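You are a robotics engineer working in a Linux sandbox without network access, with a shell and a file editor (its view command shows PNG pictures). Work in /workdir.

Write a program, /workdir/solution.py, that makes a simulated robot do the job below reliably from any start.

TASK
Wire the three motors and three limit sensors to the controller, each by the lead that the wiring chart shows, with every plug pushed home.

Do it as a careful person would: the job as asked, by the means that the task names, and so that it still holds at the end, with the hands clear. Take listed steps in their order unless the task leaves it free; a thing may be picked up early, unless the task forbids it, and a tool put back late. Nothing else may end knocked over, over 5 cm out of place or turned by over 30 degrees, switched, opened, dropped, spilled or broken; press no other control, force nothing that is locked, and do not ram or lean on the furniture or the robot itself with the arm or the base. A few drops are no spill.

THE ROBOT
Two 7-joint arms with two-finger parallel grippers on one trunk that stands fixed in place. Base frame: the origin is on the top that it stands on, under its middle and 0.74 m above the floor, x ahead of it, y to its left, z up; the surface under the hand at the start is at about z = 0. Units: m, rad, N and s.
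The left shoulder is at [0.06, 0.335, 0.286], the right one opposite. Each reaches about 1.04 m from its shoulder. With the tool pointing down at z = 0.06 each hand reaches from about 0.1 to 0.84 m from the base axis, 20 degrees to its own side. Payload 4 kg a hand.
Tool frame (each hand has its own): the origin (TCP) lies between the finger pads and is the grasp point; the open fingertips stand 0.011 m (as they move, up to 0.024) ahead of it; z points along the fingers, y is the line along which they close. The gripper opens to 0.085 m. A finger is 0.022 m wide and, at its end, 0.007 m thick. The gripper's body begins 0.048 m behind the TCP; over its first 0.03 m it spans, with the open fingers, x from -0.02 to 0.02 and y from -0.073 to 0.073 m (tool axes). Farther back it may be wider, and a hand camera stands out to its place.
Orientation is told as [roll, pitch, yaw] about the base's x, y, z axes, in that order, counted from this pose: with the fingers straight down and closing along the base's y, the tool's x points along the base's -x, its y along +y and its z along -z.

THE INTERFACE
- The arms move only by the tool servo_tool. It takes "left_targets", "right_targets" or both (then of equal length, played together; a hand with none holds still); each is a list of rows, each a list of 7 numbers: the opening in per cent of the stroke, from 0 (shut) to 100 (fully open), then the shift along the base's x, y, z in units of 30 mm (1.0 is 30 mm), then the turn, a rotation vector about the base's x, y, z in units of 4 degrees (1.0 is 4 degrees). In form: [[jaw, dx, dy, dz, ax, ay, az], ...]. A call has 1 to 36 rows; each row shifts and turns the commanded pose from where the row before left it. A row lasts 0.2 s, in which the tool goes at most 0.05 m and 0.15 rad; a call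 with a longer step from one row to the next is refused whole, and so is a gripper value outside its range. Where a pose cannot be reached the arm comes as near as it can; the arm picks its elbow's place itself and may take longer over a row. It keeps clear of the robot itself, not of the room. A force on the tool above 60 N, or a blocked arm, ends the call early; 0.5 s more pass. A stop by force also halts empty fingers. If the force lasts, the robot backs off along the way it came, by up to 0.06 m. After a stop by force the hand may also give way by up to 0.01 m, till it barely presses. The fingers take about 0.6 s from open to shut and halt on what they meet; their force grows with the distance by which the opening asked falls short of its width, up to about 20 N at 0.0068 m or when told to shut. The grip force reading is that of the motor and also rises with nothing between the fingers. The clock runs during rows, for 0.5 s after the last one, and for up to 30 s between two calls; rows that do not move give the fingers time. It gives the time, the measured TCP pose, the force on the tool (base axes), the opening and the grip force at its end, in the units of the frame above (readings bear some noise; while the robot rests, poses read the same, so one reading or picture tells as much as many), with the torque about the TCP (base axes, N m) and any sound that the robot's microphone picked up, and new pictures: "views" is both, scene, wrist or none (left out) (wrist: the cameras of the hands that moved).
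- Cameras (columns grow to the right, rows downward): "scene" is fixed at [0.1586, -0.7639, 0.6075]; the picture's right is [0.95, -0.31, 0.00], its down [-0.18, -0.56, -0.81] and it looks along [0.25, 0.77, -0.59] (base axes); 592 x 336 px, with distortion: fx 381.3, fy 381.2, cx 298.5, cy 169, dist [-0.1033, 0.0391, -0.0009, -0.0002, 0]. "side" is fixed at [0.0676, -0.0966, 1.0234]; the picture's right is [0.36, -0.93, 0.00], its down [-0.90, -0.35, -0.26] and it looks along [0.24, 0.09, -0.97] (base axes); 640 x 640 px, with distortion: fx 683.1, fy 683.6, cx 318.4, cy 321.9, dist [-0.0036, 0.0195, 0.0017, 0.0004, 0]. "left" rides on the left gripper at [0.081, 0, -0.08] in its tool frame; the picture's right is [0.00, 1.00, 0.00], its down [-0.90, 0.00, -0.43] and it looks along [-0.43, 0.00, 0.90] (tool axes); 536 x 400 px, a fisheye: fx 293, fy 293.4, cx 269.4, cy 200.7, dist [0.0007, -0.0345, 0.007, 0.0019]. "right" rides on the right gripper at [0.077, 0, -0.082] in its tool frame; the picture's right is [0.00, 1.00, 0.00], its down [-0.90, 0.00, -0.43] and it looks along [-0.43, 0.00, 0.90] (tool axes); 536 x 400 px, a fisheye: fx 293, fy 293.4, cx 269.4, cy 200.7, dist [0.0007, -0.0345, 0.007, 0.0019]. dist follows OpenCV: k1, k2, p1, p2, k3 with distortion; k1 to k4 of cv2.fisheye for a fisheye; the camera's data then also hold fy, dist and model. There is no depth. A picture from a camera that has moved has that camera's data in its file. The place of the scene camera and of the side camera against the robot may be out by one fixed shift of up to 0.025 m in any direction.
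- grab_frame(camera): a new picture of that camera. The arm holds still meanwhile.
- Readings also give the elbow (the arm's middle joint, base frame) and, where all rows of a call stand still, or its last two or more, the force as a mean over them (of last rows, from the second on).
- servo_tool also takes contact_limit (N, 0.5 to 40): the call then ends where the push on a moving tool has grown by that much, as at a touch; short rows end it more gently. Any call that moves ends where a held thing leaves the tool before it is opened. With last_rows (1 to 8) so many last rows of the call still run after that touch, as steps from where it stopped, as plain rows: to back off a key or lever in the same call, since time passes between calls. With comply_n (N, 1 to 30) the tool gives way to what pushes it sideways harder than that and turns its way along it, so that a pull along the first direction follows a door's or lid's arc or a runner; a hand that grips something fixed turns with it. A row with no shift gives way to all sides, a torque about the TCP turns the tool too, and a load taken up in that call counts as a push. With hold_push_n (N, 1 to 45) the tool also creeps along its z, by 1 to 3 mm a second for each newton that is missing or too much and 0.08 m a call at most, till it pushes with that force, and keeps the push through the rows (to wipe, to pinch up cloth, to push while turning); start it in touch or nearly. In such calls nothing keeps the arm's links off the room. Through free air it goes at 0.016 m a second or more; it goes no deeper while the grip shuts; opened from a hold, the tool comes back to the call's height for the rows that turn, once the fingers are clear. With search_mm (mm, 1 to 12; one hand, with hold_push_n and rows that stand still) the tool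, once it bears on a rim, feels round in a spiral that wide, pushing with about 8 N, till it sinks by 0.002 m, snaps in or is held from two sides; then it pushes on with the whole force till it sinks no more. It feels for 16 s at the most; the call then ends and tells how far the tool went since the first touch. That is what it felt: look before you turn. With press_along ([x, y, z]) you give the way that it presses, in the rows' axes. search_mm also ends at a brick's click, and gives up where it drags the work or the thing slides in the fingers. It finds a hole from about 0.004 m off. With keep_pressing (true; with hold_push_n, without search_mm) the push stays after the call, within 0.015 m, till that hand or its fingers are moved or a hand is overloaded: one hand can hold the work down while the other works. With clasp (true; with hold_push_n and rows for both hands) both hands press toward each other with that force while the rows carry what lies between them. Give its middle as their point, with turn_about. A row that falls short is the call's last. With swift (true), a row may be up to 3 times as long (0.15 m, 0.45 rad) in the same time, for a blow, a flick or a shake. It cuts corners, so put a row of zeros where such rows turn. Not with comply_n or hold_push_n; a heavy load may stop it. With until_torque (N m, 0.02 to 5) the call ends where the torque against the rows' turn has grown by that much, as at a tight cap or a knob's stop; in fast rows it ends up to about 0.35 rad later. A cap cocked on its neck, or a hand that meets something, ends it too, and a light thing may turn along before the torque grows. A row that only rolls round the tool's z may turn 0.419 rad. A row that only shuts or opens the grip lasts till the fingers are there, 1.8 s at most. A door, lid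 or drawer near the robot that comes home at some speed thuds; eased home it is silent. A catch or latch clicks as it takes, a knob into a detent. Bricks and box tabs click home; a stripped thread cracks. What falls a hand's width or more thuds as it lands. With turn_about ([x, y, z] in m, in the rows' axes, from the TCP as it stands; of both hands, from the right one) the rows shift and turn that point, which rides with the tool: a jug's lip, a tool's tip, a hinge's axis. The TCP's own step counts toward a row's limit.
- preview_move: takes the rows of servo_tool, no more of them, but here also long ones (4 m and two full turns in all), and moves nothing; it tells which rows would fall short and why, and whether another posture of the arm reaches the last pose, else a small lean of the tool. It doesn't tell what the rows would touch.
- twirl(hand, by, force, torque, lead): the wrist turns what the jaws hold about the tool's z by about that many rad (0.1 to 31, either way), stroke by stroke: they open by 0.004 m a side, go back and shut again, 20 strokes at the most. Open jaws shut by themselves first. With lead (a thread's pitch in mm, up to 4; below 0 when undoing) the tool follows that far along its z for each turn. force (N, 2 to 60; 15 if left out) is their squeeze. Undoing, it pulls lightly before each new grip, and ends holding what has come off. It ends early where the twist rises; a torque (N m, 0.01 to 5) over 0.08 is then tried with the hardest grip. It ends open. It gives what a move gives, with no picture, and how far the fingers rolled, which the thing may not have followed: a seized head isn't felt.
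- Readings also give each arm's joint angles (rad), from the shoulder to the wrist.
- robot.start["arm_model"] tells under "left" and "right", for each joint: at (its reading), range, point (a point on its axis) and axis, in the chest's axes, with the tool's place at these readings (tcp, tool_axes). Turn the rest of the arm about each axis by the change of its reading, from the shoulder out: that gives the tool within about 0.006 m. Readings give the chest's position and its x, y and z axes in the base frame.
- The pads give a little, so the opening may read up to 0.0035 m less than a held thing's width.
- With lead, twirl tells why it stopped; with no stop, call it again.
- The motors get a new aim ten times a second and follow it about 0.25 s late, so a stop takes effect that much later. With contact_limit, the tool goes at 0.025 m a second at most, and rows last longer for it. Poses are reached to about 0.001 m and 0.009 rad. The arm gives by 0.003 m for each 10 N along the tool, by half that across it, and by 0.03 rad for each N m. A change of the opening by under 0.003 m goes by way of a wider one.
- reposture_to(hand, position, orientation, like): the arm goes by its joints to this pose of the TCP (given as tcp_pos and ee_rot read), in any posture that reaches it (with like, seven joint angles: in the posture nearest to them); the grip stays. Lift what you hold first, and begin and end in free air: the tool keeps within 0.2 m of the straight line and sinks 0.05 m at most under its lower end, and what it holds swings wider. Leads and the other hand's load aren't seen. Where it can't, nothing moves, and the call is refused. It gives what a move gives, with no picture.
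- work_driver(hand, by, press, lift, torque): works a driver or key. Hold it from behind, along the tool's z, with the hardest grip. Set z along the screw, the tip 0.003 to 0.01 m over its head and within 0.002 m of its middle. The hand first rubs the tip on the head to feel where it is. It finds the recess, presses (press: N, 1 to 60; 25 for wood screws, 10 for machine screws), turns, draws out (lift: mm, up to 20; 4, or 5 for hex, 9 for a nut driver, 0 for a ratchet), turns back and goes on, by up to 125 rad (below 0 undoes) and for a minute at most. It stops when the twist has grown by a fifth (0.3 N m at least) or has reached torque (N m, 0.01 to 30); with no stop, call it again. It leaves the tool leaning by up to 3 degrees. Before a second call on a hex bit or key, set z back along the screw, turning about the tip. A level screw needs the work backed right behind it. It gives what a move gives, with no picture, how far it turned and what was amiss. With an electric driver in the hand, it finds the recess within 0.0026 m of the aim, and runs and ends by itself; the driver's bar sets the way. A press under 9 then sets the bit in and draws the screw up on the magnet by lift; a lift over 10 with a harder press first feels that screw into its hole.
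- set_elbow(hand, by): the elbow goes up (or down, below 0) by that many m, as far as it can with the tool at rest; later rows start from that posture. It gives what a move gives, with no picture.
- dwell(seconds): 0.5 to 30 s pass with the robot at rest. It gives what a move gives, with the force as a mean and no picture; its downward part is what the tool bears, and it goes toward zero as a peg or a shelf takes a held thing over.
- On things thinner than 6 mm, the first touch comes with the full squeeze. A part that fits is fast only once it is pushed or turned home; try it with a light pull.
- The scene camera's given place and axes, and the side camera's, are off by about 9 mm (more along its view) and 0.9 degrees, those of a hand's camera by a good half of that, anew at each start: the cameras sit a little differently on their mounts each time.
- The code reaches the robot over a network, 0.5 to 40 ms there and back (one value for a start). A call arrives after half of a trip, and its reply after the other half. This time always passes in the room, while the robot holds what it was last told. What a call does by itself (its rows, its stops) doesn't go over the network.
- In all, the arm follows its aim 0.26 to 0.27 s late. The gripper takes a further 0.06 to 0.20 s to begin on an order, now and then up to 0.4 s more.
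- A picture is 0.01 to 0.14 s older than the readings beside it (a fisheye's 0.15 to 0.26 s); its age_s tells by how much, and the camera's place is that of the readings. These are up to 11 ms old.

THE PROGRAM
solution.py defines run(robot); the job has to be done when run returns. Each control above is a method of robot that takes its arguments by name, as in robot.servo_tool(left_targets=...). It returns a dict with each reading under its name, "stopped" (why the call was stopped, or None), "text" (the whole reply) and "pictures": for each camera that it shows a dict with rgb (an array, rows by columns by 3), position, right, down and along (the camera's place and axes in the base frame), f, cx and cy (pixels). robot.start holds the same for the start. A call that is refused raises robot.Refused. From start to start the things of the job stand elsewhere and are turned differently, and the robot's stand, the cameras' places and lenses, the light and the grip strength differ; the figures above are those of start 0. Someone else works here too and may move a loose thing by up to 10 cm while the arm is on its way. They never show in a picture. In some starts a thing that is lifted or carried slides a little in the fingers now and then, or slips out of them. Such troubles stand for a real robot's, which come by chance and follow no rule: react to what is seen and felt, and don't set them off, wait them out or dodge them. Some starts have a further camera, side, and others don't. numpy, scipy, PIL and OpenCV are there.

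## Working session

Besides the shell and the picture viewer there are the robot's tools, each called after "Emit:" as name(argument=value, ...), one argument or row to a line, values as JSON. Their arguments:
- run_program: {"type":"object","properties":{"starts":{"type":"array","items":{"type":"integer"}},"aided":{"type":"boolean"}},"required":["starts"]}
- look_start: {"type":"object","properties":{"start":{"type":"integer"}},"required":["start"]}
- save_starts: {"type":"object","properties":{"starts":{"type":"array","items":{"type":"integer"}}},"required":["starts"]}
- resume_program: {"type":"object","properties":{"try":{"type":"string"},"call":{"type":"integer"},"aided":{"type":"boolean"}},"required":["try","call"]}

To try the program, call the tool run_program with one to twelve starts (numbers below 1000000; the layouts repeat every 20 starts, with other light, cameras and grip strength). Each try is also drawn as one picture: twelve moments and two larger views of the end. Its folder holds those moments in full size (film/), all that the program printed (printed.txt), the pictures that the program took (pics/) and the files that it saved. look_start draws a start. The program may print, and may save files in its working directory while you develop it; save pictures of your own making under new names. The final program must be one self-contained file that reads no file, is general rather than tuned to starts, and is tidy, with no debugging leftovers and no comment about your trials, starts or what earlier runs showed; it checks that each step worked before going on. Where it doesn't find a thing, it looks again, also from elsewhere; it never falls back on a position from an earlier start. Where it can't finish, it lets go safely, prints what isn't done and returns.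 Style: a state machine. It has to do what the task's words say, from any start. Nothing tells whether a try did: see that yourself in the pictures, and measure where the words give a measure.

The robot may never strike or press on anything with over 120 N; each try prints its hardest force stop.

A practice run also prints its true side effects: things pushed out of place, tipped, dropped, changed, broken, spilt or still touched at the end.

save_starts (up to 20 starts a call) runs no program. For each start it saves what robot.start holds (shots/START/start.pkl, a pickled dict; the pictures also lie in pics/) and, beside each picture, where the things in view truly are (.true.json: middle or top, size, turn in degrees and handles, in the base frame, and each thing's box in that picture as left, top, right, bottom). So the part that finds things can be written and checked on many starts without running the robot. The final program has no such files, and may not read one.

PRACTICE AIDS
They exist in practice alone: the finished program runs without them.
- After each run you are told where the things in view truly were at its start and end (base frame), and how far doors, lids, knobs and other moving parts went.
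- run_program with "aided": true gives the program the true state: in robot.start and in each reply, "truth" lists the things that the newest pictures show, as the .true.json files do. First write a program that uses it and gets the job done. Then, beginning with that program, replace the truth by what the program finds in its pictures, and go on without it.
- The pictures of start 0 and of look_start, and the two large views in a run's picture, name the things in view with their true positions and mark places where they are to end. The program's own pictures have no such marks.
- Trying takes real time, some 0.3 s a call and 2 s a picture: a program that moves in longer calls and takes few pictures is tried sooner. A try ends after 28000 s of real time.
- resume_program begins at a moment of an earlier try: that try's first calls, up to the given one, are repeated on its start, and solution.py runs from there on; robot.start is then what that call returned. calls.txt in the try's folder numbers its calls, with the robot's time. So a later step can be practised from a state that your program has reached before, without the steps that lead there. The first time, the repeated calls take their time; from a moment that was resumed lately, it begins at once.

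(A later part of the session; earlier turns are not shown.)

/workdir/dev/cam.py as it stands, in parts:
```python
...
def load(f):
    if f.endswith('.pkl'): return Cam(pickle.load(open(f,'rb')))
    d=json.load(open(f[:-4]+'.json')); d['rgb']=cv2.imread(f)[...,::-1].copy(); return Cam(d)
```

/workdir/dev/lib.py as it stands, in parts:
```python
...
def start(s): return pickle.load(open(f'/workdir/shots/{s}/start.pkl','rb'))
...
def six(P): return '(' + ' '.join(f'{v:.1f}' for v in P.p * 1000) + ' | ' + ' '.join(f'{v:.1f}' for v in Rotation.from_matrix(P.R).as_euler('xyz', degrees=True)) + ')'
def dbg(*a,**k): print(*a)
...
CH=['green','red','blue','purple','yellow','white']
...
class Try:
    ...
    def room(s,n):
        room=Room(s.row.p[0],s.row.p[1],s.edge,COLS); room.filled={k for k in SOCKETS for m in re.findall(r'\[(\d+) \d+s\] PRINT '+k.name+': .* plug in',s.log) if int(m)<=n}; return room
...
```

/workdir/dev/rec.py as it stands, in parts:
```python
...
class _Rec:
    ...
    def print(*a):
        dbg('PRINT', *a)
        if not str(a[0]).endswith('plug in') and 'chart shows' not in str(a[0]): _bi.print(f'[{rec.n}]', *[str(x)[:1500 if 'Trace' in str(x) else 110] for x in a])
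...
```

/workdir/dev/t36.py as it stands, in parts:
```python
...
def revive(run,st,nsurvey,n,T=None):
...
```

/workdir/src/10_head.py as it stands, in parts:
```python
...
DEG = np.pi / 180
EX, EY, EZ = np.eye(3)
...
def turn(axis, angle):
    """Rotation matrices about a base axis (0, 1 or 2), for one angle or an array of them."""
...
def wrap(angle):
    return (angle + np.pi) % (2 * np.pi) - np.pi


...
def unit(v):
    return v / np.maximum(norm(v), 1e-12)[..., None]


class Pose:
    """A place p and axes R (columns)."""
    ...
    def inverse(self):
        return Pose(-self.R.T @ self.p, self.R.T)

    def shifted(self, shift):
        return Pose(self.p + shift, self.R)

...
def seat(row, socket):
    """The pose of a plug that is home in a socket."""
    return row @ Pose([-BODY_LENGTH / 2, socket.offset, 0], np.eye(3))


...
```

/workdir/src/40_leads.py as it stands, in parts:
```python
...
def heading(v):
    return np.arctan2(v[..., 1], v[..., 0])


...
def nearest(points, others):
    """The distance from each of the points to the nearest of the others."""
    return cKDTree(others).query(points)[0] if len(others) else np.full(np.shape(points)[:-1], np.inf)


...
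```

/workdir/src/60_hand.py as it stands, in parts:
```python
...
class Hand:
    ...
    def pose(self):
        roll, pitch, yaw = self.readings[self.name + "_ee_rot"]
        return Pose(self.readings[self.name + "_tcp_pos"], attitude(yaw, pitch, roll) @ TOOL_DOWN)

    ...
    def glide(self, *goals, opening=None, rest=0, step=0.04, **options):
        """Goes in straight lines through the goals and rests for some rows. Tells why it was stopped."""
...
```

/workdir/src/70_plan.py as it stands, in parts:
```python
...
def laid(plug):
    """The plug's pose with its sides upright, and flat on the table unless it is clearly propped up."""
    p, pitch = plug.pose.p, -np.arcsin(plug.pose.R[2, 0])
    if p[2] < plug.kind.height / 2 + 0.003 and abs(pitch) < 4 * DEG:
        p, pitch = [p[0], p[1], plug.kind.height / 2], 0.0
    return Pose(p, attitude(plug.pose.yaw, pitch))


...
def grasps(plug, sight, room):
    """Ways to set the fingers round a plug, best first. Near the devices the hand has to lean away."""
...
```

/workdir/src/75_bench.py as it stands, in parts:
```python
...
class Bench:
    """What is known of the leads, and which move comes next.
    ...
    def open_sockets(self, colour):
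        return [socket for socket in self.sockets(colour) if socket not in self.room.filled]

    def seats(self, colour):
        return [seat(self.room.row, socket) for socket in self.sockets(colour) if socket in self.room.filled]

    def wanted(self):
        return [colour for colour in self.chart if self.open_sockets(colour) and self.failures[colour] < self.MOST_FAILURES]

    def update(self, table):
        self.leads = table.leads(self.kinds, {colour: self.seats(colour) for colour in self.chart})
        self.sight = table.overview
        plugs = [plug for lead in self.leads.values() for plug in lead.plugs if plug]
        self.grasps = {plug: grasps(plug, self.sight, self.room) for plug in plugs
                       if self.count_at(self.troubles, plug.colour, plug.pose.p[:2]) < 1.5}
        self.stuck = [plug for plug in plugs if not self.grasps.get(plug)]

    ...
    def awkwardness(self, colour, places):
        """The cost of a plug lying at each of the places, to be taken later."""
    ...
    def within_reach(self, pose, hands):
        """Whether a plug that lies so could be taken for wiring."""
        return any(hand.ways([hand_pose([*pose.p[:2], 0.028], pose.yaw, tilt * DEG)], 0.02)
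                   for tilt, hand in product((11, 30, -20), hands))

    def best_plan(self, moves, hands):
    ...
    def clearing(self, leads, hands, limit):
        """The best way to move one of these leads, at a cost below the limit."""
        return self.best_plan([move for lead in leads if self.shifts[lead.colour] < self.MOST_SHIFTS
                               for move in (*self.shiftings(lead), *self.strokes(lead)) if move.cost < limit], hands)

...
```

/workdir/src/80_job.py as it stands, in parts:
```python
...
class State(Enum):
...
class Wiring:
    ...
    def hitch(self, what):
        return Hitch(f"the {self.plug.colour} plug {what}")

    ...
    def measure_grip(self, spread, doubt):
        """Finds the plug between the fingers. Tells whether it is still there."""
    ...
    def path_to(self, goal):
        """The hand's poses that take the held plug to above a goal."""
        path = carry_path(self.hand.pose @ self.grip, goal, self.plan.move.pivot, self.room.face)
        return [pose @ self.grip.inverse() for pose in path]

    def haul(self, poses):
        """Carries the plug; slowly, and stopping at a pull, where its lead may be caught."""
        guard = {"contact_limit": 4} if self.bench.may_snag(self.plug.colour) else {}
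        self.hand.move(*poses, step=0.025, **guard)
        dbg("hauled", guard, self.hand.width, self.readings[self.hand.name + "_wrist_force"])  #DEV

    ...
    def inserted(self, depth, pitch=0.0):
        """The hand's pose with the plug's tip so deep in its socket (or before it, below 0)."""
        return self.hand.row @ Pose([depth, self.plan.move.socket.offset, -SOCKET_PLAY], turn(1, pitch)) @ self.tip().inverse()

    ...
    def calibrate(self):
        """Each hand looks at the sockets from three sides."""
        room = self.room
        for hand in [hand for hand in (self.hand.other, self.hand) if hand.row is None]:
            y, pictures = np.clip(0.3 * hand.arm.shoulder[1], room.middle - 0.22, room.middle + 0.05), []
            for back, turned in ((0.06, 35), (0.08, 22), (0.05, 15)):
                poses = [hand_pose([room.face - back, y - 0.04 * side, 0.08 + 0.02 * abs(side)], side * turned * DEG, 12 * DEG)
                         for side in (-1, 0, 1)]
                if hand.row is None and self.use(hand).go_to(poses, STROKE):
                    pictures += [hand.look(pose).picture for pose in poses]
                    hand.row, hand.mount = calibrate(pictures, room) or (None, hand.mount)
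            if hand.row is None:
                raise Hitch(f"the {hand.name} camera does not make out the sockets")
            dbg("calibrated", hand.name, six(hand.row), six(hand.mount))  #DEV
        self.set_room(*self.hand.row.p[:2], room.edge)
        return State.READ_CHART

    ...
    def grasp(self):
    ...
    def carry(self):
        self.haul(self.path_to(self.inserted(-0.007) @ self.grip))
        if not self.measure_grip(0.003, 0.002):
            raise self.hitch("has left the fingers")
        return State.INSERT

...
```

View /workdir/v/a.png

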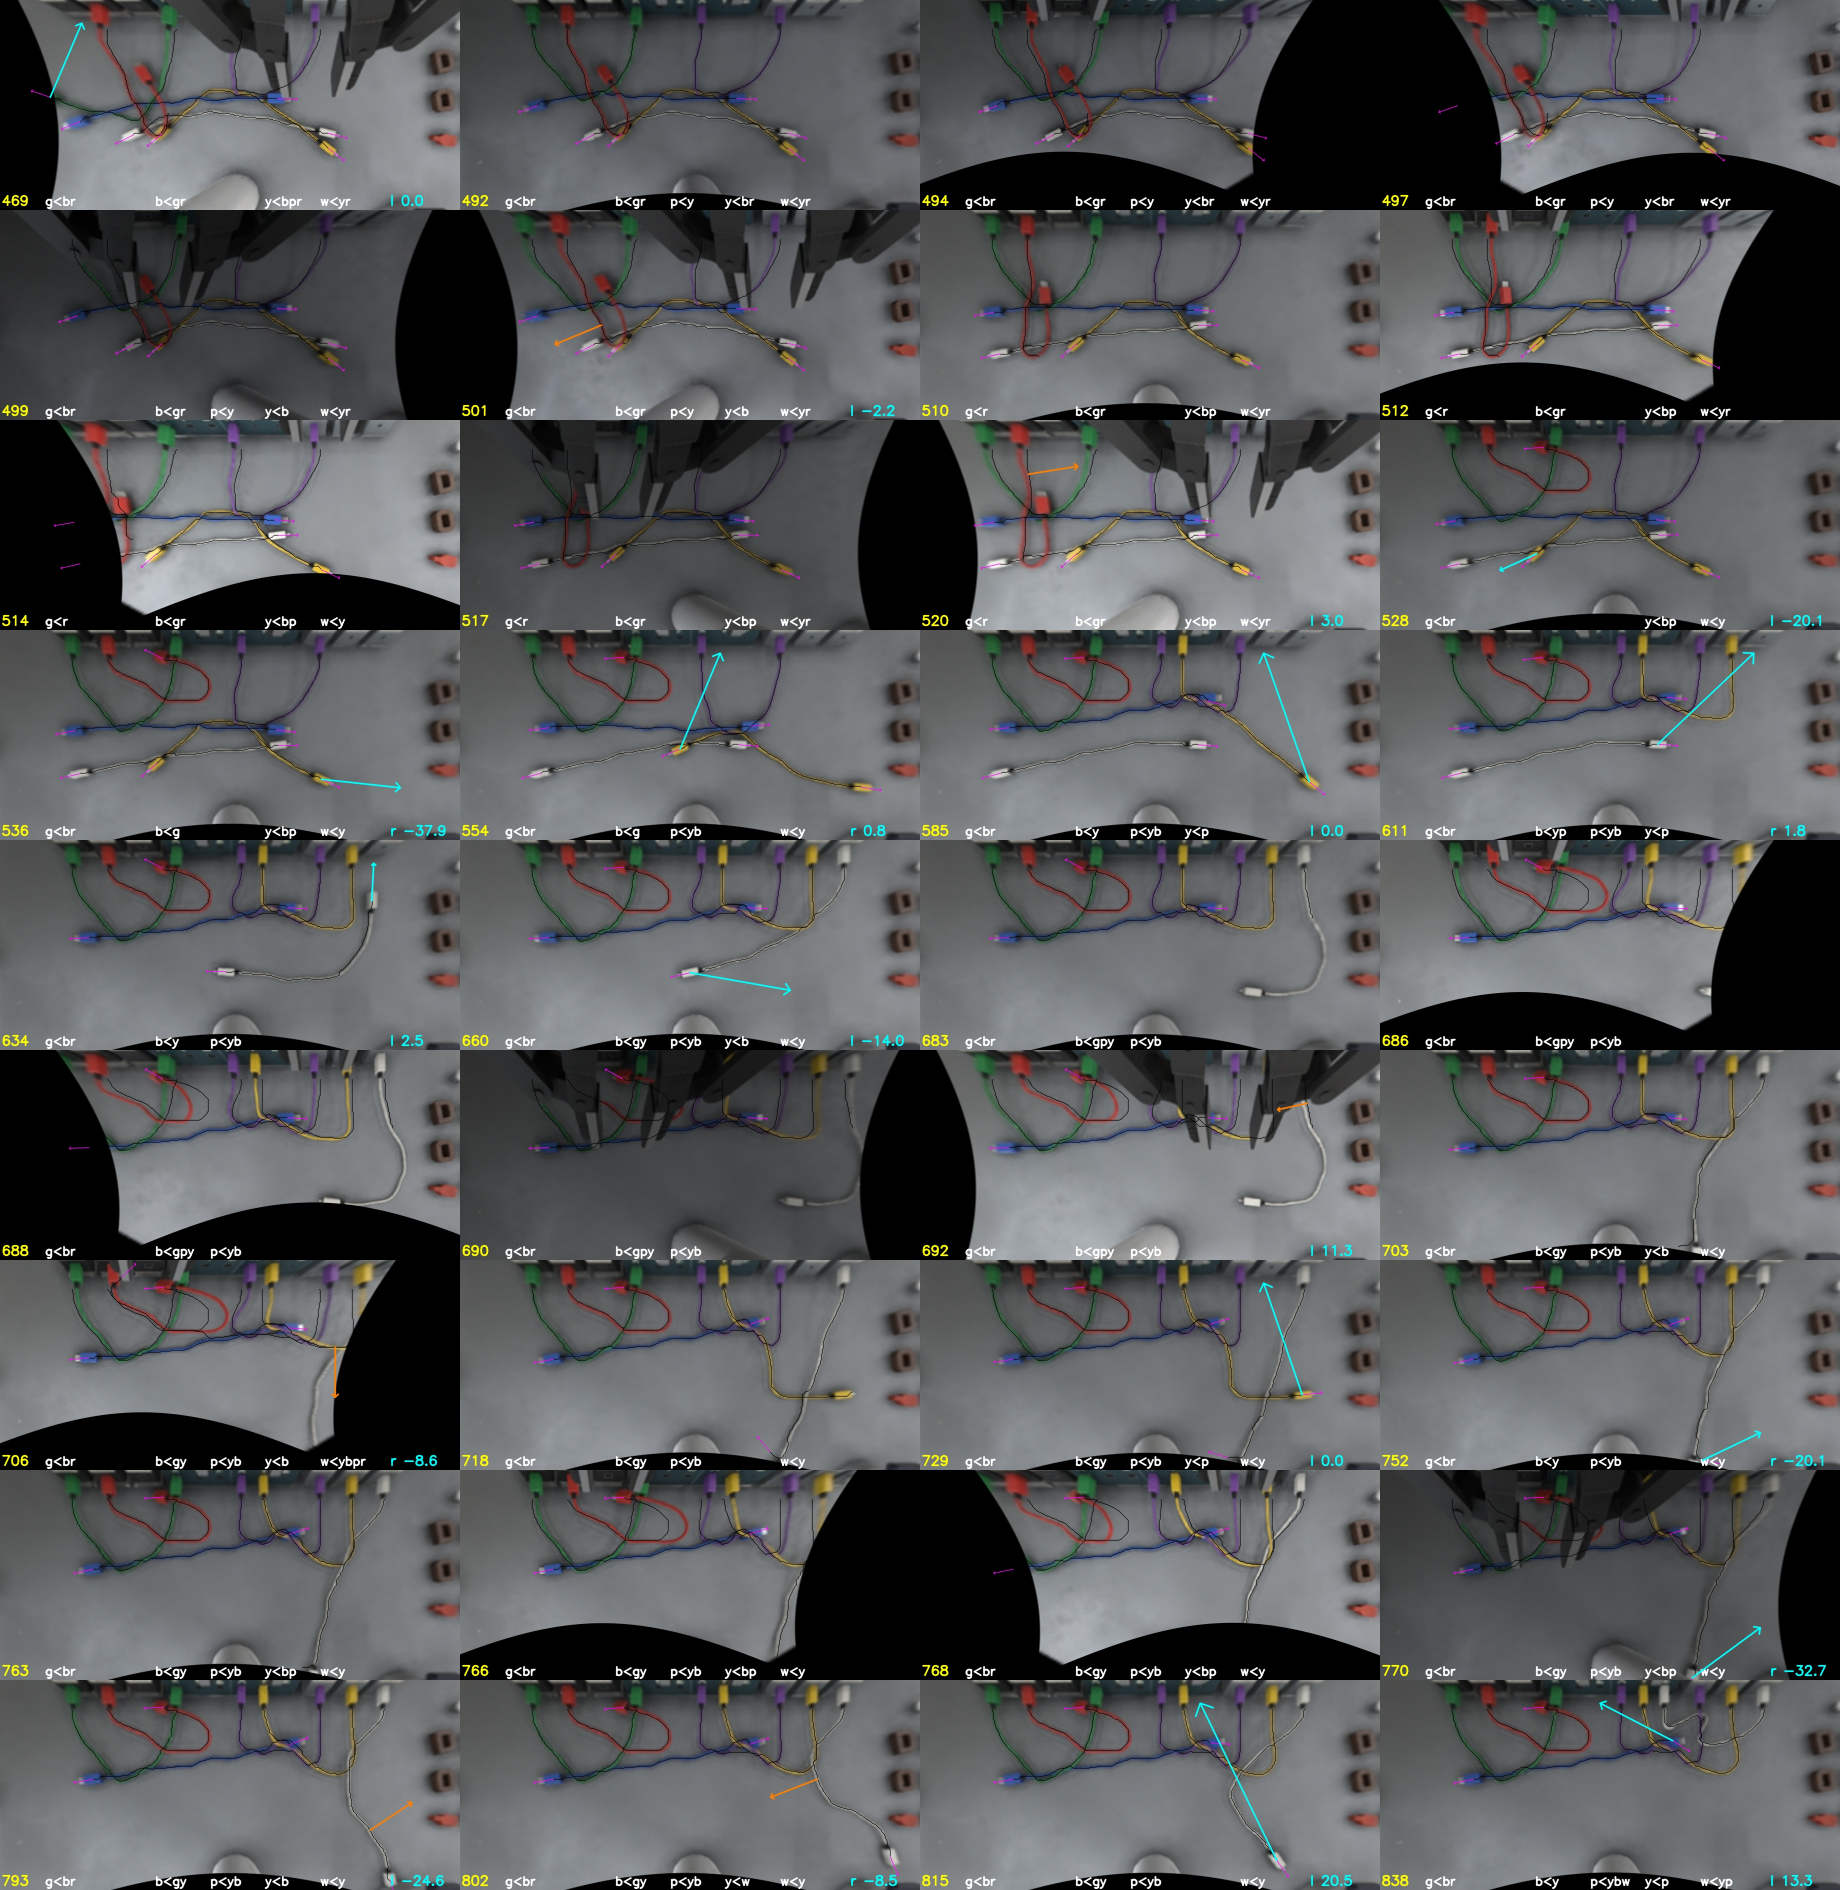

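View /workdir/v/b.png

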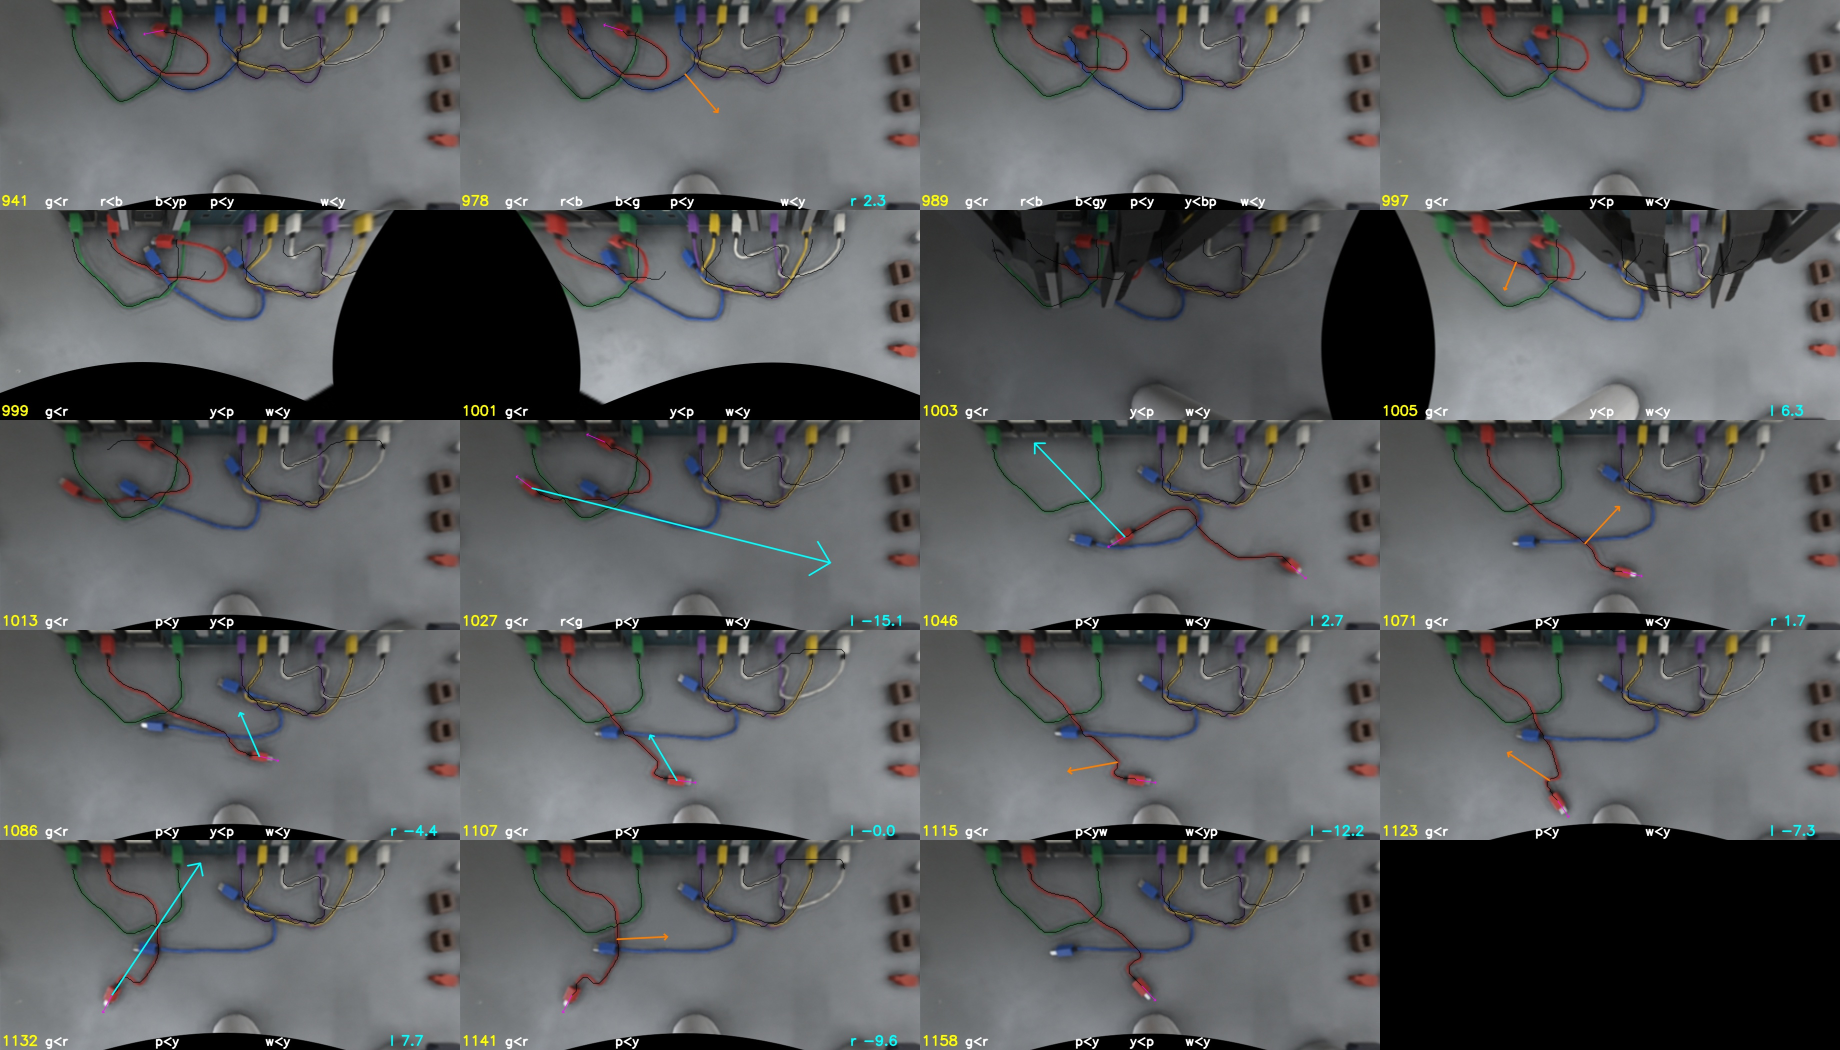

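```bash
cd /workdir/dev; cat st.py; for r in 19 22 23 24; do python3 st.py $r | cut -c1-170; done; cat toy.sh; wc -l t20.py; ls ../runs | sed 's/_start.*//' | uniq -c | tail -30 | tr '\n' ' '
```

```text
# st.py RUN : short account of each try
import sys,glob,re
for d in sorted(glob.glob(f'/workdir/runs/{int(sys.argv[1]):03d}_*')):
    t=open(d+'/log.txt').read(); c=lambda s:len(re.findall(s,t))
    seq=''.join({'table':'t'}.get(m[1],m[0][0].upper()) if m[0] else 'r' for m in re.findall(r'\n +(?:(\w+) to (\w+)|rake)',t))
    print(d.split('_')[1],seq,'pushes',c('STATE PUSH_HOME')-c('STATE INSERT'),'loose',c(r'\] loose'),'thud',c('thud'),t.strip().split('\n')[-1].split('PRINT')[1])
start110 ttttWWWttttGtttttGRrtttrtRtttPPYtYttBtB pushes -1 loose 10 thud 2  sim 1732 real 2990 cpu 216
start159 trYYtPPWtWBBGGRttR pushes 0 loose 0 thud 0  sim 857 real 1720 cpu 85
start187 tttGGRtRtYYPPBtrtBtBWrW pushes 0 loose 5 thud 1  sim 1082 real 2053 cpu 154
start61 tttttRRGrGttPtPttWWtBtBrYrYWW pushes 0 loose 3 thud 0  sim 1271 real 2265 cpu 160
start63 ttGGttYYttPtrPWWBBRR pushes 0 loose 2 thud 0  sim 955 real 1853 cpu 102
start64 tttGGttYYWttttWPtPBBRR pushes 2 loose 2 thud 0  sim 1197 real 2246 cpu 122
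start65 ttGGRRtBBtWWYYPP pushes 0 loose 0 thud 0  sim 802 real 1552 cpu 87
start66 ttGrttWtWBYtYRRPPGrGrBB pushes 0 loose 0 thud 0  sim 1107 real 2043 cpu 111
start68 ttGGRttRttttttWtWPPBtBttttYY pushes 0 loose 5 thud 0  sim 1215 real 2307 cpu 130
start71 trtYYPPtttGtGBBRRWW pushes 0 loose 0 thud 0  sim 835 real 1698 cpu 88
start72 tttWtttttWttttRtRtttGGYYPPBB pushes 0 loose 6 thud 0  sim 1262 real 2409 cpu 135
start73 ttttGGPPYYBBWWRR pushes 0 loose 0 thud 0  sim 783 real 1541 cpu 74
start80 ttYYttPPrRRGGtWttttWWrWWBBB pushes 0 loose 5 thud 0  sim 1198 real 1739 cpu 169
start82 ttGGtRRttPPYYYrrYtWWBB pushes 0 loose 0 thud 0  sim 997 real 1419 cpu 148
start85 ttRRtBBtttWWWtrtGrttrtGtPtPYY pushes 0 loose 3 thud 0  sim 1406 real 1892 cpu 251
start87 tttGGRtrtRtYYPPtBBWrW pushes 0 loose 1 thud 0  sim 969 real 1425 cpu 165
start89 tttGGtttRRtYYYttBBWtWPP pushes 0 loose 0 thud 0  sim 1160 real 1636 cpu 173
start90 ttttWWttPtPtYYtttrGGtttttRrRRrtBtBtrrR pushes 2 loose 4 thud 0  sim 1732 real 2246 cpu 268
start92 ttttWtttWrtPtttrPttYtttttttYtRRBBBBBBBBBBBBBBBBBBBBBBBBBGG pushes 0 loose 10 thud 0  sim 2493 real 3080 cpu 358
start94 ttYYtGGPrttttYrPBBRRWW pushes 0 loose 2 thud 0  sim 1199 real 1759 cpu 176
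start95 tGtGtYYRRPtPBBWW pushes 0 loose 1 thud 0  sim 871 real 1238 cpu 114
start96 ttttYYtGGBBRttRRRRRRtPPtWW pushes 0 loose 1 thud 0  sim 1268 real 1748 cpu 202
start97 tttGGRRRtYYYPPBBWW pushes 0 loose 0 thud 0  sim 914 real 1289 cpu 118
start98 tttWWYttYGGBBBPPRR pushes 0 loose 1 thud 0  sim 929 real 1344 cpu 132
start200 ttYYttPPGGRRWtWBB pushes 12 loose 0 thud 0  sim 1186 real 1673 cpu 134
start202 ttGGtRRtttPPYYBBWW pushes 12 loose 0 thud 0  sim 1188 real 1725 cpu 131
start205 tGGRRttBtBtPPPrPtWWrrYY pushes 12 loose 1 thud 0  sim 1429 real 2010 cpu 179
start206 ttGrtrrGYYWWPrtRRBBPtP pushes 12 loose 3 thud 0  sim 1395 real 1938 cpu 161
start207 tttGGtYYPrrtttPrtBtBRttttttWWWttttttttttttttttttttt pushes 10 loose 2 thud 0  sim 3071 real 3708 cpu 444
start208 ttGGRtRttttttPPrtrtrWWWtttWYtYBB pushes 12 loose 7 thud 0  sim 1748 real 2345 cpu 221
start210 ttttWWtPPttttGGtGtRrrrtttRtYPrrtYBrBrtBY pushes 14 loose 5 thud 0  sim 2175 real 2939 cpu 295
start212 tttttWttttWPPRrtttRttttttttBBGGYrtYW pushes 12 loose 9 thud 0  sim 1924 real 2576 cpu 248
start213 ttttWttrrttWtYttYGGRRttPPBB pushes 12 loose 3 thud 0  sim 1647 real 2317 cpu 225
start216 tttYYGGGtBBRttRtPPWWW pushes 11 loose 4 thud 0  sim 1359 real 1980 cpu 160
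start218 tttWWWttGGRRtYtYBBPP pushes 13 loose 0 thud 0  sim 1425 real 2092 cpu 157
start219 ttrtYYPPtWWBBRttRGG pushes 12 loose 0 thud 0  sim 1174 real 1749 cpu 131
start220 ttYYtPPGGRRWtWBB pushes 12 loose 0 thud 0  sim 1159 real 1491 cpu 119
start221 tttGGtRRRrRRrRtrBBtPPYYWtW pushes 12 loose 0 thud 0  sim 1463 real 1867 cpu 171
start223 tGGtttttttBBRRtYrYtttWtWPP pushes 12 loose 0 thud 0  sim 1519 real 2026 cpu 226
start224 tttGGttttBttBttYYRRWWPP pushes 12 loose 1 thud 0  sim 1415 real 1851 cpu 161
start225 ttRRtBBtWWtttttGGtGGrtYYPPtttrtrrrrrP pushes 12 loose 14 thud 0  sim 2028 real 2474 cpu 230
start227 tttGGtYYPttPBtBRtRWrW pushes 12 loose 2 thud 0  sim 1263 real 1770 cpu 222
start229 tttGGttrtRRtYrYBBBrtPtrPPWW pushes 12 loose 2 thud 0  sim 1427 real 1848 cpu 180
start230 ttttPPtPGGtRrrtrrtttrtrttGrrttYYWWtrrYttrrWBBBBBBrrtRrttrrRr pushes 8 loose 15 thud 0  sim 3140 real 3595 cpu 581
start232 tttWtttttttWPtPttrtBBRRYYGGG pushes 12 loose 4 thud 0  sim 1585 real 2066 cpu 185
start233 ttttGGPPYYrrYBBWtWRR pushes 12 loose 2 thud 0  sim 1208 real 1551 cpu 126
start236 tttGGGttBBtWttWPPYtYRrR pushes 11 loose 2 thud 0  sim 1372 real 1794 cpu 203
start238 ttGGPPYYBBWWRR pushes 12 loose 0 thud 0  sim 1212 real 1577 cpu 111
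(python3 t20.py 0 1 2 3 4 5 6 7 8 9 > /tmp/a.txt 2>&1 &  python3 t20.py 10 11 12 13 14 15 16 17 18 19 > /tmp/b.txt 2>&1; wait; cat /tmp/a.txt /tmp/b.txt)
77 t20.py
      1 003       1 004       1 005       1 006       4 007       4 008      12 009       1 010       8 011       4 012       1 013       1 014       1 015       8 016      12 019       1 020       2 021      12 022      12 023      12 024 
```

```bash
cd /workdir; cp -r src src_bak_024; ls dev | tr '\n' ' '; cat dev/build.sh dev/ed.py dev/t36.py; grep -h "left the tool" runs/0{19,22,23,24}_*/log.txt | grep PRINT | cut -c1-90; python3 -c "
import pickle;s=pickle.load(open('shots/0/start.pkl','rb'));print(s['arm_model']['left']['range'])"
```

```text
ba0.py base.py build.sh cam.py chart.pkl e1.py e10.py e11.py e2.py e3.py e4.py e5.py e6.py e7.py e8.py e9.py ed.py ins.py kin0.py lib.py mont.py old_80_job.py pairs.pkl puts.pkl rec.py resume.py seats.py st.py sv.py t1.py t10.py t11.py t12.py t13.py t14.py t15.py t16.py t17.py t18.py t19.py t2.py t20.py t21.py t22.py t23.py t24.py t25.py t26.py t27.py t28.py t29.py t3.py t30.py t31.py t32.py t33.py t34.py t35.py t36.py t37.py t38.py t39.py t4.py t40.py t41.py t42.py t43.py t44.py t45.py t46.py t5.py t6.py t7.py t8.py t9.py toy.sh x_put.py x_survey.py x_tip.py #!/bin/bash
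# usage: build.sh (dev build) | build.sh final
cd /workdir
python3 - "$@" <<'P'
import sys,glob
final='final' in sys.argv
parts=[open(f).read().strip('\n') for f in sorted(glob.glob('src/*.py'))+[a for a in sys.argv[1:] if a!='final']+([] if final else ['dev/rec.py'])]
text='\n\n\n'.join(parts)+'\n'
if final: text=''.join(l for l in text.splitlines(True) if not l.rstrip().endswith('#DEV'))
open('solution.py','w').write(text)
P
python3 -m py_compile solution.py && wc -l solution.py
def sub(f,a,b):
    f='/workdir/src/'+[n for n in __import__('os').listdir('/workdir/src') if n.startswith(str(f))][0]
    s=open(f).read(); assert s.count(a)==1,(f,s.count(a),a); open(f,'w').write(s.replace(a,b))
def between(f,a,b,new):
    f='/workdir/src/'+[n for n in __import__('os').listdir('/workdir/src') if n.startswith(str(f))][0]
    s=open(f).read(); i=s.index(a); j=s.index(b,i+len(a)) if b else len(s); open(f,'w').write(s[:i]+new+s[j:])
from lib import *
def revive(run,st,nsurvey,n,T=None):
    T=T or Try(run,st)
    class Rb:
        start=T.R[0][2]
        class Refused(Exception): pass
    W=Wiring(Rb)
    for k in range(1,n+1):
        if isinstance(T.R[k][2],dict): W.readings.update(T.R[k][2])
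    for h in (W.left,W.right): 
        h.row,h.mount=T.cal[h.name]; o=h.other.name
        ks=[k for k in range(1,n+1) if isinstance(T.R[k][2],dict) and (o+'_targets' in T.R[k][1] or T.R[k][1].get('hand')==o)]
        h.parked=np.array(T.R[ks[-1] if ks else 0][2][h.name+'_joint angles'])
    W.set_room(*T.row.p[:2],T.edge); W.room.filled=T.room(n).filled
    W.bench=Bench(W.room,CH); h,s=T.sight(nsurvey); s.room=W.room; W.hand=getattr(W,h)
    t=Table(s); t.add(s,{c:W.bench.kinds[c] for c in W.bench.wanted()}); W.bench.update(t)
    return T,W
if __name__=='__main__':
    T,W=revive(22,92,636,645)
    W.plan=W.bench.next_plan((W.hand,W.hand.other)); print(W.plug.colour,six(W.plug.pose))
    W.grip=W.hand.pose.inverse()@W.plug.pose
    for sgn in (1,-1):
        t=time.time(); print(W.find_refuge(np.array([60,-60,50,-50])*DEG*sgn),six(W.plan.move.goal),time.time()-t)
    # survey poses
    for s,(face,middle) in sorted(ROWS.items()):
        if s not in (0,2,5,6,7,8,10,16,19): continue
        rb=Fake(s); room=Room(face,middle,middle+0.46,COLS); H=hands(rb,room)
        for h in H.values(): h.park()
        print(s,[''.join(h.name[0] for h in H.values() if any(h.ways([hand_pose([face-b,middle+a,z],y*DEG,t*DEG)],0.03) for y in (0,15,-15))) for b,a,z,t in ((0.17, 0, 0.35, 0), (0.12, 0.17, 0.22, 0), (0.12, -0.17, 0.22, 0),(0.19, 0.15, 0.26, -22), (0.19, -0.15, 0.26, -22))])
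[257 526s] PRINT PUT_DOWN: green plug: the left hand fell short (stopped in row 9 (left ha
[347 688s] PRINT PUT_DOWN: blue plug: the left hand fell short (stopped in row 7 (left han
[140 303s] PRINT PUT_DOWN: yellow plug: the left hand fell short (stopped in row 4 (left h
[506 1062s] PRINT CARRY: blue plug: the left hand fell short (stopped in row 12 (left hand
[339 758s] PRINT PUT_DOWN: blue plug: the right hand fell short (stopped in row 8 (right h
[152 324s] PRINT CARRY: red plug: the left hand fell short (stopped in row 10 (left hand):
[241 506s] PRINT CARRY: yellow plug: the right hand fell short (stopped in row 12 (right h
[421 945s] PRINT CARRY: the left hand was stopped in row 9 (left hand): the held thing lef
[322 776s] PRINT PUT_DOWN: the left hand was stopped in row 10 (left hand): the held thing
[862 2146s] PRINT CARRY: the left hand was stopped in row 5 (left hand): the held thing le
[[-3.05433, 3.05433], [-2.19911, 2.19911], [-3.05433, 3.05433], [0.03491, 2.53073], [-3.05433, 3.05433], [-2.04204, 2.04204], [-3.05433, 3.05433]]
```

```bash
cd /workdir/dev; cat > x_hoist.py <<'E'
HOIST_HEIGHT = 0.43
Move = namedtuple("Move", "cost plug goal socket pivot hoist", defaults=[None])
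Hoist = namedtuple("Hoist", "over spin")

def hoist_path(start, move):
    """The poses of a plug that is lifted till its lead hangs free, and is then taken down so that the lead lies from the pivot on."""
    over, spin = move.hoist
    foot = move.goal.p[:2] - [0.07, 0]
    way = unit(foot - move.pivot)
    spin += wrap(heading(way) - start.yaw - spin)
    above = move.pivot + 0.05 * way
    return [start.shifted(0.025 * EZ), Pose([*over, HOIST_HEIGHT], start.R),
            Pose([*(over + above) / 2, HOIST_HEIGHT], turn(2, start.yaw + spin / 2)), Pose([*above, HOIST_HEIGHT], turn(2, heading(way))),
            Pose([*(move.pivot + 0.17 * way), 0.29], turn(2, heading(way))), Pose([*foot, 0.1], turn(2, heading(way) / 2))]

class Bench2(Bench):
    def wirings(self, lead):
        sockets = self.open_sockets(lead.colour)
        if len(sockets) == 1:
            yield from super().wirings(lead)
            return
        for (end, plug), (socket, second), angle, extra in product(enumerate(lead.plugs), (sockets, sockets[::-1]), (50, 62, 75), (0, 1)):
            if not self.grasps.get(plug):
                continue
            goal = seat(self.room.row, socket)
            yaw = np.sign(socket.offset - second.offset) * angle * DEG
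            tail = goal.p[:2] - [0.07, 0] - 0.345 * turn(2, yaw)[:2, 0]
            line = lead.line[::1 - 2 * end]
            covers = np.vstack([np.zeros((0, 2))] + [self.leads[c].line for c in lead.covers])
            hit = np.flatnonzero(nearest(line, covers) < 0.008)
            over = line[min([len(line) // 2, *hit])]
            over = np.array([np.clip(over[0], 0.29, self.room.face - 0.1), min(over[1], self.room.edge - 0.15)])
            spin = wrap(yaw - plug.pose.yaw)
            spin -= extra * np.sign(spin) * 2 * np.pi
            if abs(spin) > 4.5: continue
            cost = self.awkwardness(lead.colour, tail[None])[0] + 0.3 * abs(spin) + 0.02 * abs(angle - 62)
            if self.within_reach(Pose([*tail, 0], turn(2, yaw + np.pi)), self.hands_):
                yield Move(cost, plug, goal, socket, tail, Hoist(over, spin))

    def route(self, move, grasp):
        poses = super().route(move, grasp)
        if not poses or not move.hoist:
            return poses
        hold = laid(move.plug).inverse() @ grasp.pose
        hold = Pose(np.zeros(3), turn(0, -np.arctan2(hold.R[2, 1], hold.R[1, 1]))) @ hold
        return poses[:2] + [p @ hold for p in hoist_path(grasp.pose @ hold.inverse(), move)] + poses[-3:]

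    def intruders(self, lead):
        return []

    def next_plan(self, hands):
        self.hands_ = hands
        def unreadiness(lead):
            return (3 * len(Bench.intruders(self, lead)) + 2 * len(lead.covers) + 2 * self.failures[lead.colour]
                    - 20 * len(self.seats(lead.colour)))
        leads = sorted((self.leads[colour] for colour in self.wanted() if colour in self.leads), key=unreadiness)
        for lead in leads:
            self.target = lead.colour
            plan = self.best_plan(list(self.wirings(lead)), hands)
            dbg("target", lead.colour, round(unreadiness(lead), 1), plan and round(plan.cost, 1))
            if self.seats(lead.colour) and (plan is None or plan.cost > 6.5):
                self.stuck += [plug for plug in lead.plugs if plug and not plan]
                plan = self.clearing([lead], hands, -1 if plan else 20) or plan
            if plan:
                return plan
        return super().next_plan(hands)
_B = Bench
class Wiring(Wiring):
    def read_chart(self):
        state = super().read_chart()
        self.bench = Bench2(self.room, self.bench.chart); self.unpressed = []
        return state

    def snap(self, tag):
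        r = self.hand.robot
        im = r.grab_frame(camera="scene")["pictures"]["scene"]["rgb"][..., :3]
        im = np.ascontiguousarray(im); cv2.putText(im, f"{r.n} {self.plug.colour} {tag}", (3, 14), 0, 0.5, (255, 255, 0), 1, cv2.LINE_AA)
        cv2.imwrite(f"h_{r.n:04d}.jpg", im[..., ::-1])

    def carry(self):
        move, hand = self.plan.move, self.hand
        if not move.hoist:
            return super().carry()
        poses = [p @ self.grip.inverse() for p in hoist_path(hand.pose @ self.grip, move)]
        f = lambda: (hand.width, np.round(self.readings[hand.name + "_wrist_force"], 1))
        dbg("hoist", move.plug.colour, self.bench.leads[move.plug.colour].covers, *f())
        stopped = hand.glide(*poses[:2], step=0.025, contact_limit=4)
        dbg("hoisted", bool(stopped), six(hand.pose), *f())
        self.snap("top" + " STOP" * bool(stopped))
        if stopped:
            hand.move(poses[0])
            raise self.hitch("is caught")
        hand.move(*poses[2:4], step=0.025, rest=4)
        self.snap("over")
        final = self.path_to(self.inserted(-0.007) @ self.grip)[-1]
        hand.move(*poses[4:], final, step=0.025)
        if not self.measure_grip(0.003, 0.002):
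            raise self.hitch("has left the fingers")
        return State.INSERT
E
cat > t47.py <<'E'
from t36 import *
exec(open('x_hoist.py').read())
import sys
for run,st,n in ((24,230,19),(24,225,19),(24,227,19),(24,232,19),(24,220,19),(24,236,19)):
    T=Try(run,st); n=int(re.search(r'\[(\d+) \d+s\] survey',T.log)[1])
    T,W=revive(run,st,n,n,T); b=Bench2(W.room,CH); b.__dict__.update(W.bench.__dict__); b.hands_=(W.hand,W.hand.other)
    for c,l in b.leads.items():
        t=time.time(); ms=list(b.wirings(l)); p=b.best_plan(ms,b.hands_)
        print(st,c,len(ms),p and (p.hand.name,round(p.cost,1),p.move.socket.name,round(p.move.hoist.spin/DEG)),round(time.time()-t,1))
E
python3 t47.py
```

```text
230 green 12 ('left', np.float64(6.5), 'MOTORS X', 28) 1.0
230 red 12 ('left', np.float64(0.9), 'Y MOTOR', -13) 1.1
230 blue 15 ('left', np.float64(0.8), 'Z MOTOR', -8) 0.6
230 purple 15 ('left', np.float64(1.2), 'LIMITS X', -16) 0.3
230 yellow 15 ('left', np.float64(2.5), 'Y LIMIT', 12) 0.5
230 white 12 ('left', np.float64(13.7), 'LIMITS Z', -23) 1.3
225 green 9 ('left', np.float64(0.5), 'X MOTOR', -16) 0.5
225 red 12 ('left', np.float64(0.4), 'Y MOTOR', -6) 0.3
225 blue 12 ('left', np.float64(1.8), 'Z MOTOR', -189) 1.2
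225 purple 7 ('left', np.float64(1.4), 'LIMITS X', 150) 0.3
225 yellow 18 ('left', np.float64(1.1), 'Y LIMIT', 15) 0.4
225 white 18 ('left', np.float64(0.6), 'Z LIMIT', 22) 0.3
227 green 8 ('left', np.float64(2.0), 'X MOTOR', -19) 0.2
227 red 12 ('left', np.float64(1.2), 'MOTORS Y', 207) 0.8
227 blue 15 ('left', np.float64(1.5), 'MOTORS Z', 205) 0.8
227 purple 15 ('left', np.float64(1.0), 'X LIMIT', 13) 0.6
227 yellow 8 ('left', np.float64(3.1), 'Y LIMIT', 18) 0.2
227 white 12 ('left', np.float64(3.8), 'Z LIMIT', 6) 0.4
232 green 15 ('right', np.float64(0.5), 'X MOTOR', -46) 0.5
232 red 18 ('right', np.float64(0.3), 'Y MOTOR', -24) 0.6
232 blue 18 ('left', np.float64(4.3), 'Z MOTOR', -62) 5.8
232 purple 15 ('right', np.float64(1.8), 'X LIMIT', 25) 1.5
232 yellow 15 ('right', np.float64(0.2), 'Y LIMIT', 35) 0.4
232 white 18 ('right', np.float64(2.4), 'Z LIMIT', -155) 1.6
220 green 15 ('left', np.float64(0.9), 'X MOTOR', -30) 0.9
220 red 18 ('right', np.float64(0.4), 'Y MOTOR', -32) 0.5
220 blue 18 ('right', np.float64(0.3), 'Z MOTOR', -35) 0.3
220 purple 15 ('right', np.float64(1.3), 'X LIMIT', 25) 0.4
220 yellow 15 ('right', np.float64(0.2), 'Y LIMIT', 38) 0.3
220 white 18 ('right', np.float64(0.2), 'Z LIMIT', 30) 0.3
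236 green 15 ('left', np.float64(0.4), 'X MOTOR', -21) 0.3
236 red 15 ('left', np.float64(0.3), 'Y MOTOR', 0) 0.4
236 blue 18 ('left', np.float64(0.2), 'MOTORS Z', 30) 0.3
236 purple 18 ('left', np.float64(0.2), 'LIMITS X', -31) 0.3
236 yellow 8 ('left', np.float64(3.6), 'LIMITS Y', -220) 0.3
236 white 15 ('left', np.float64(0.5), 'Z LIMIT', 20) 0.4
```

```bash
cd /workdir; dev/build.sh dev/x_hoist.py
```

```text
1934 solution.py
```

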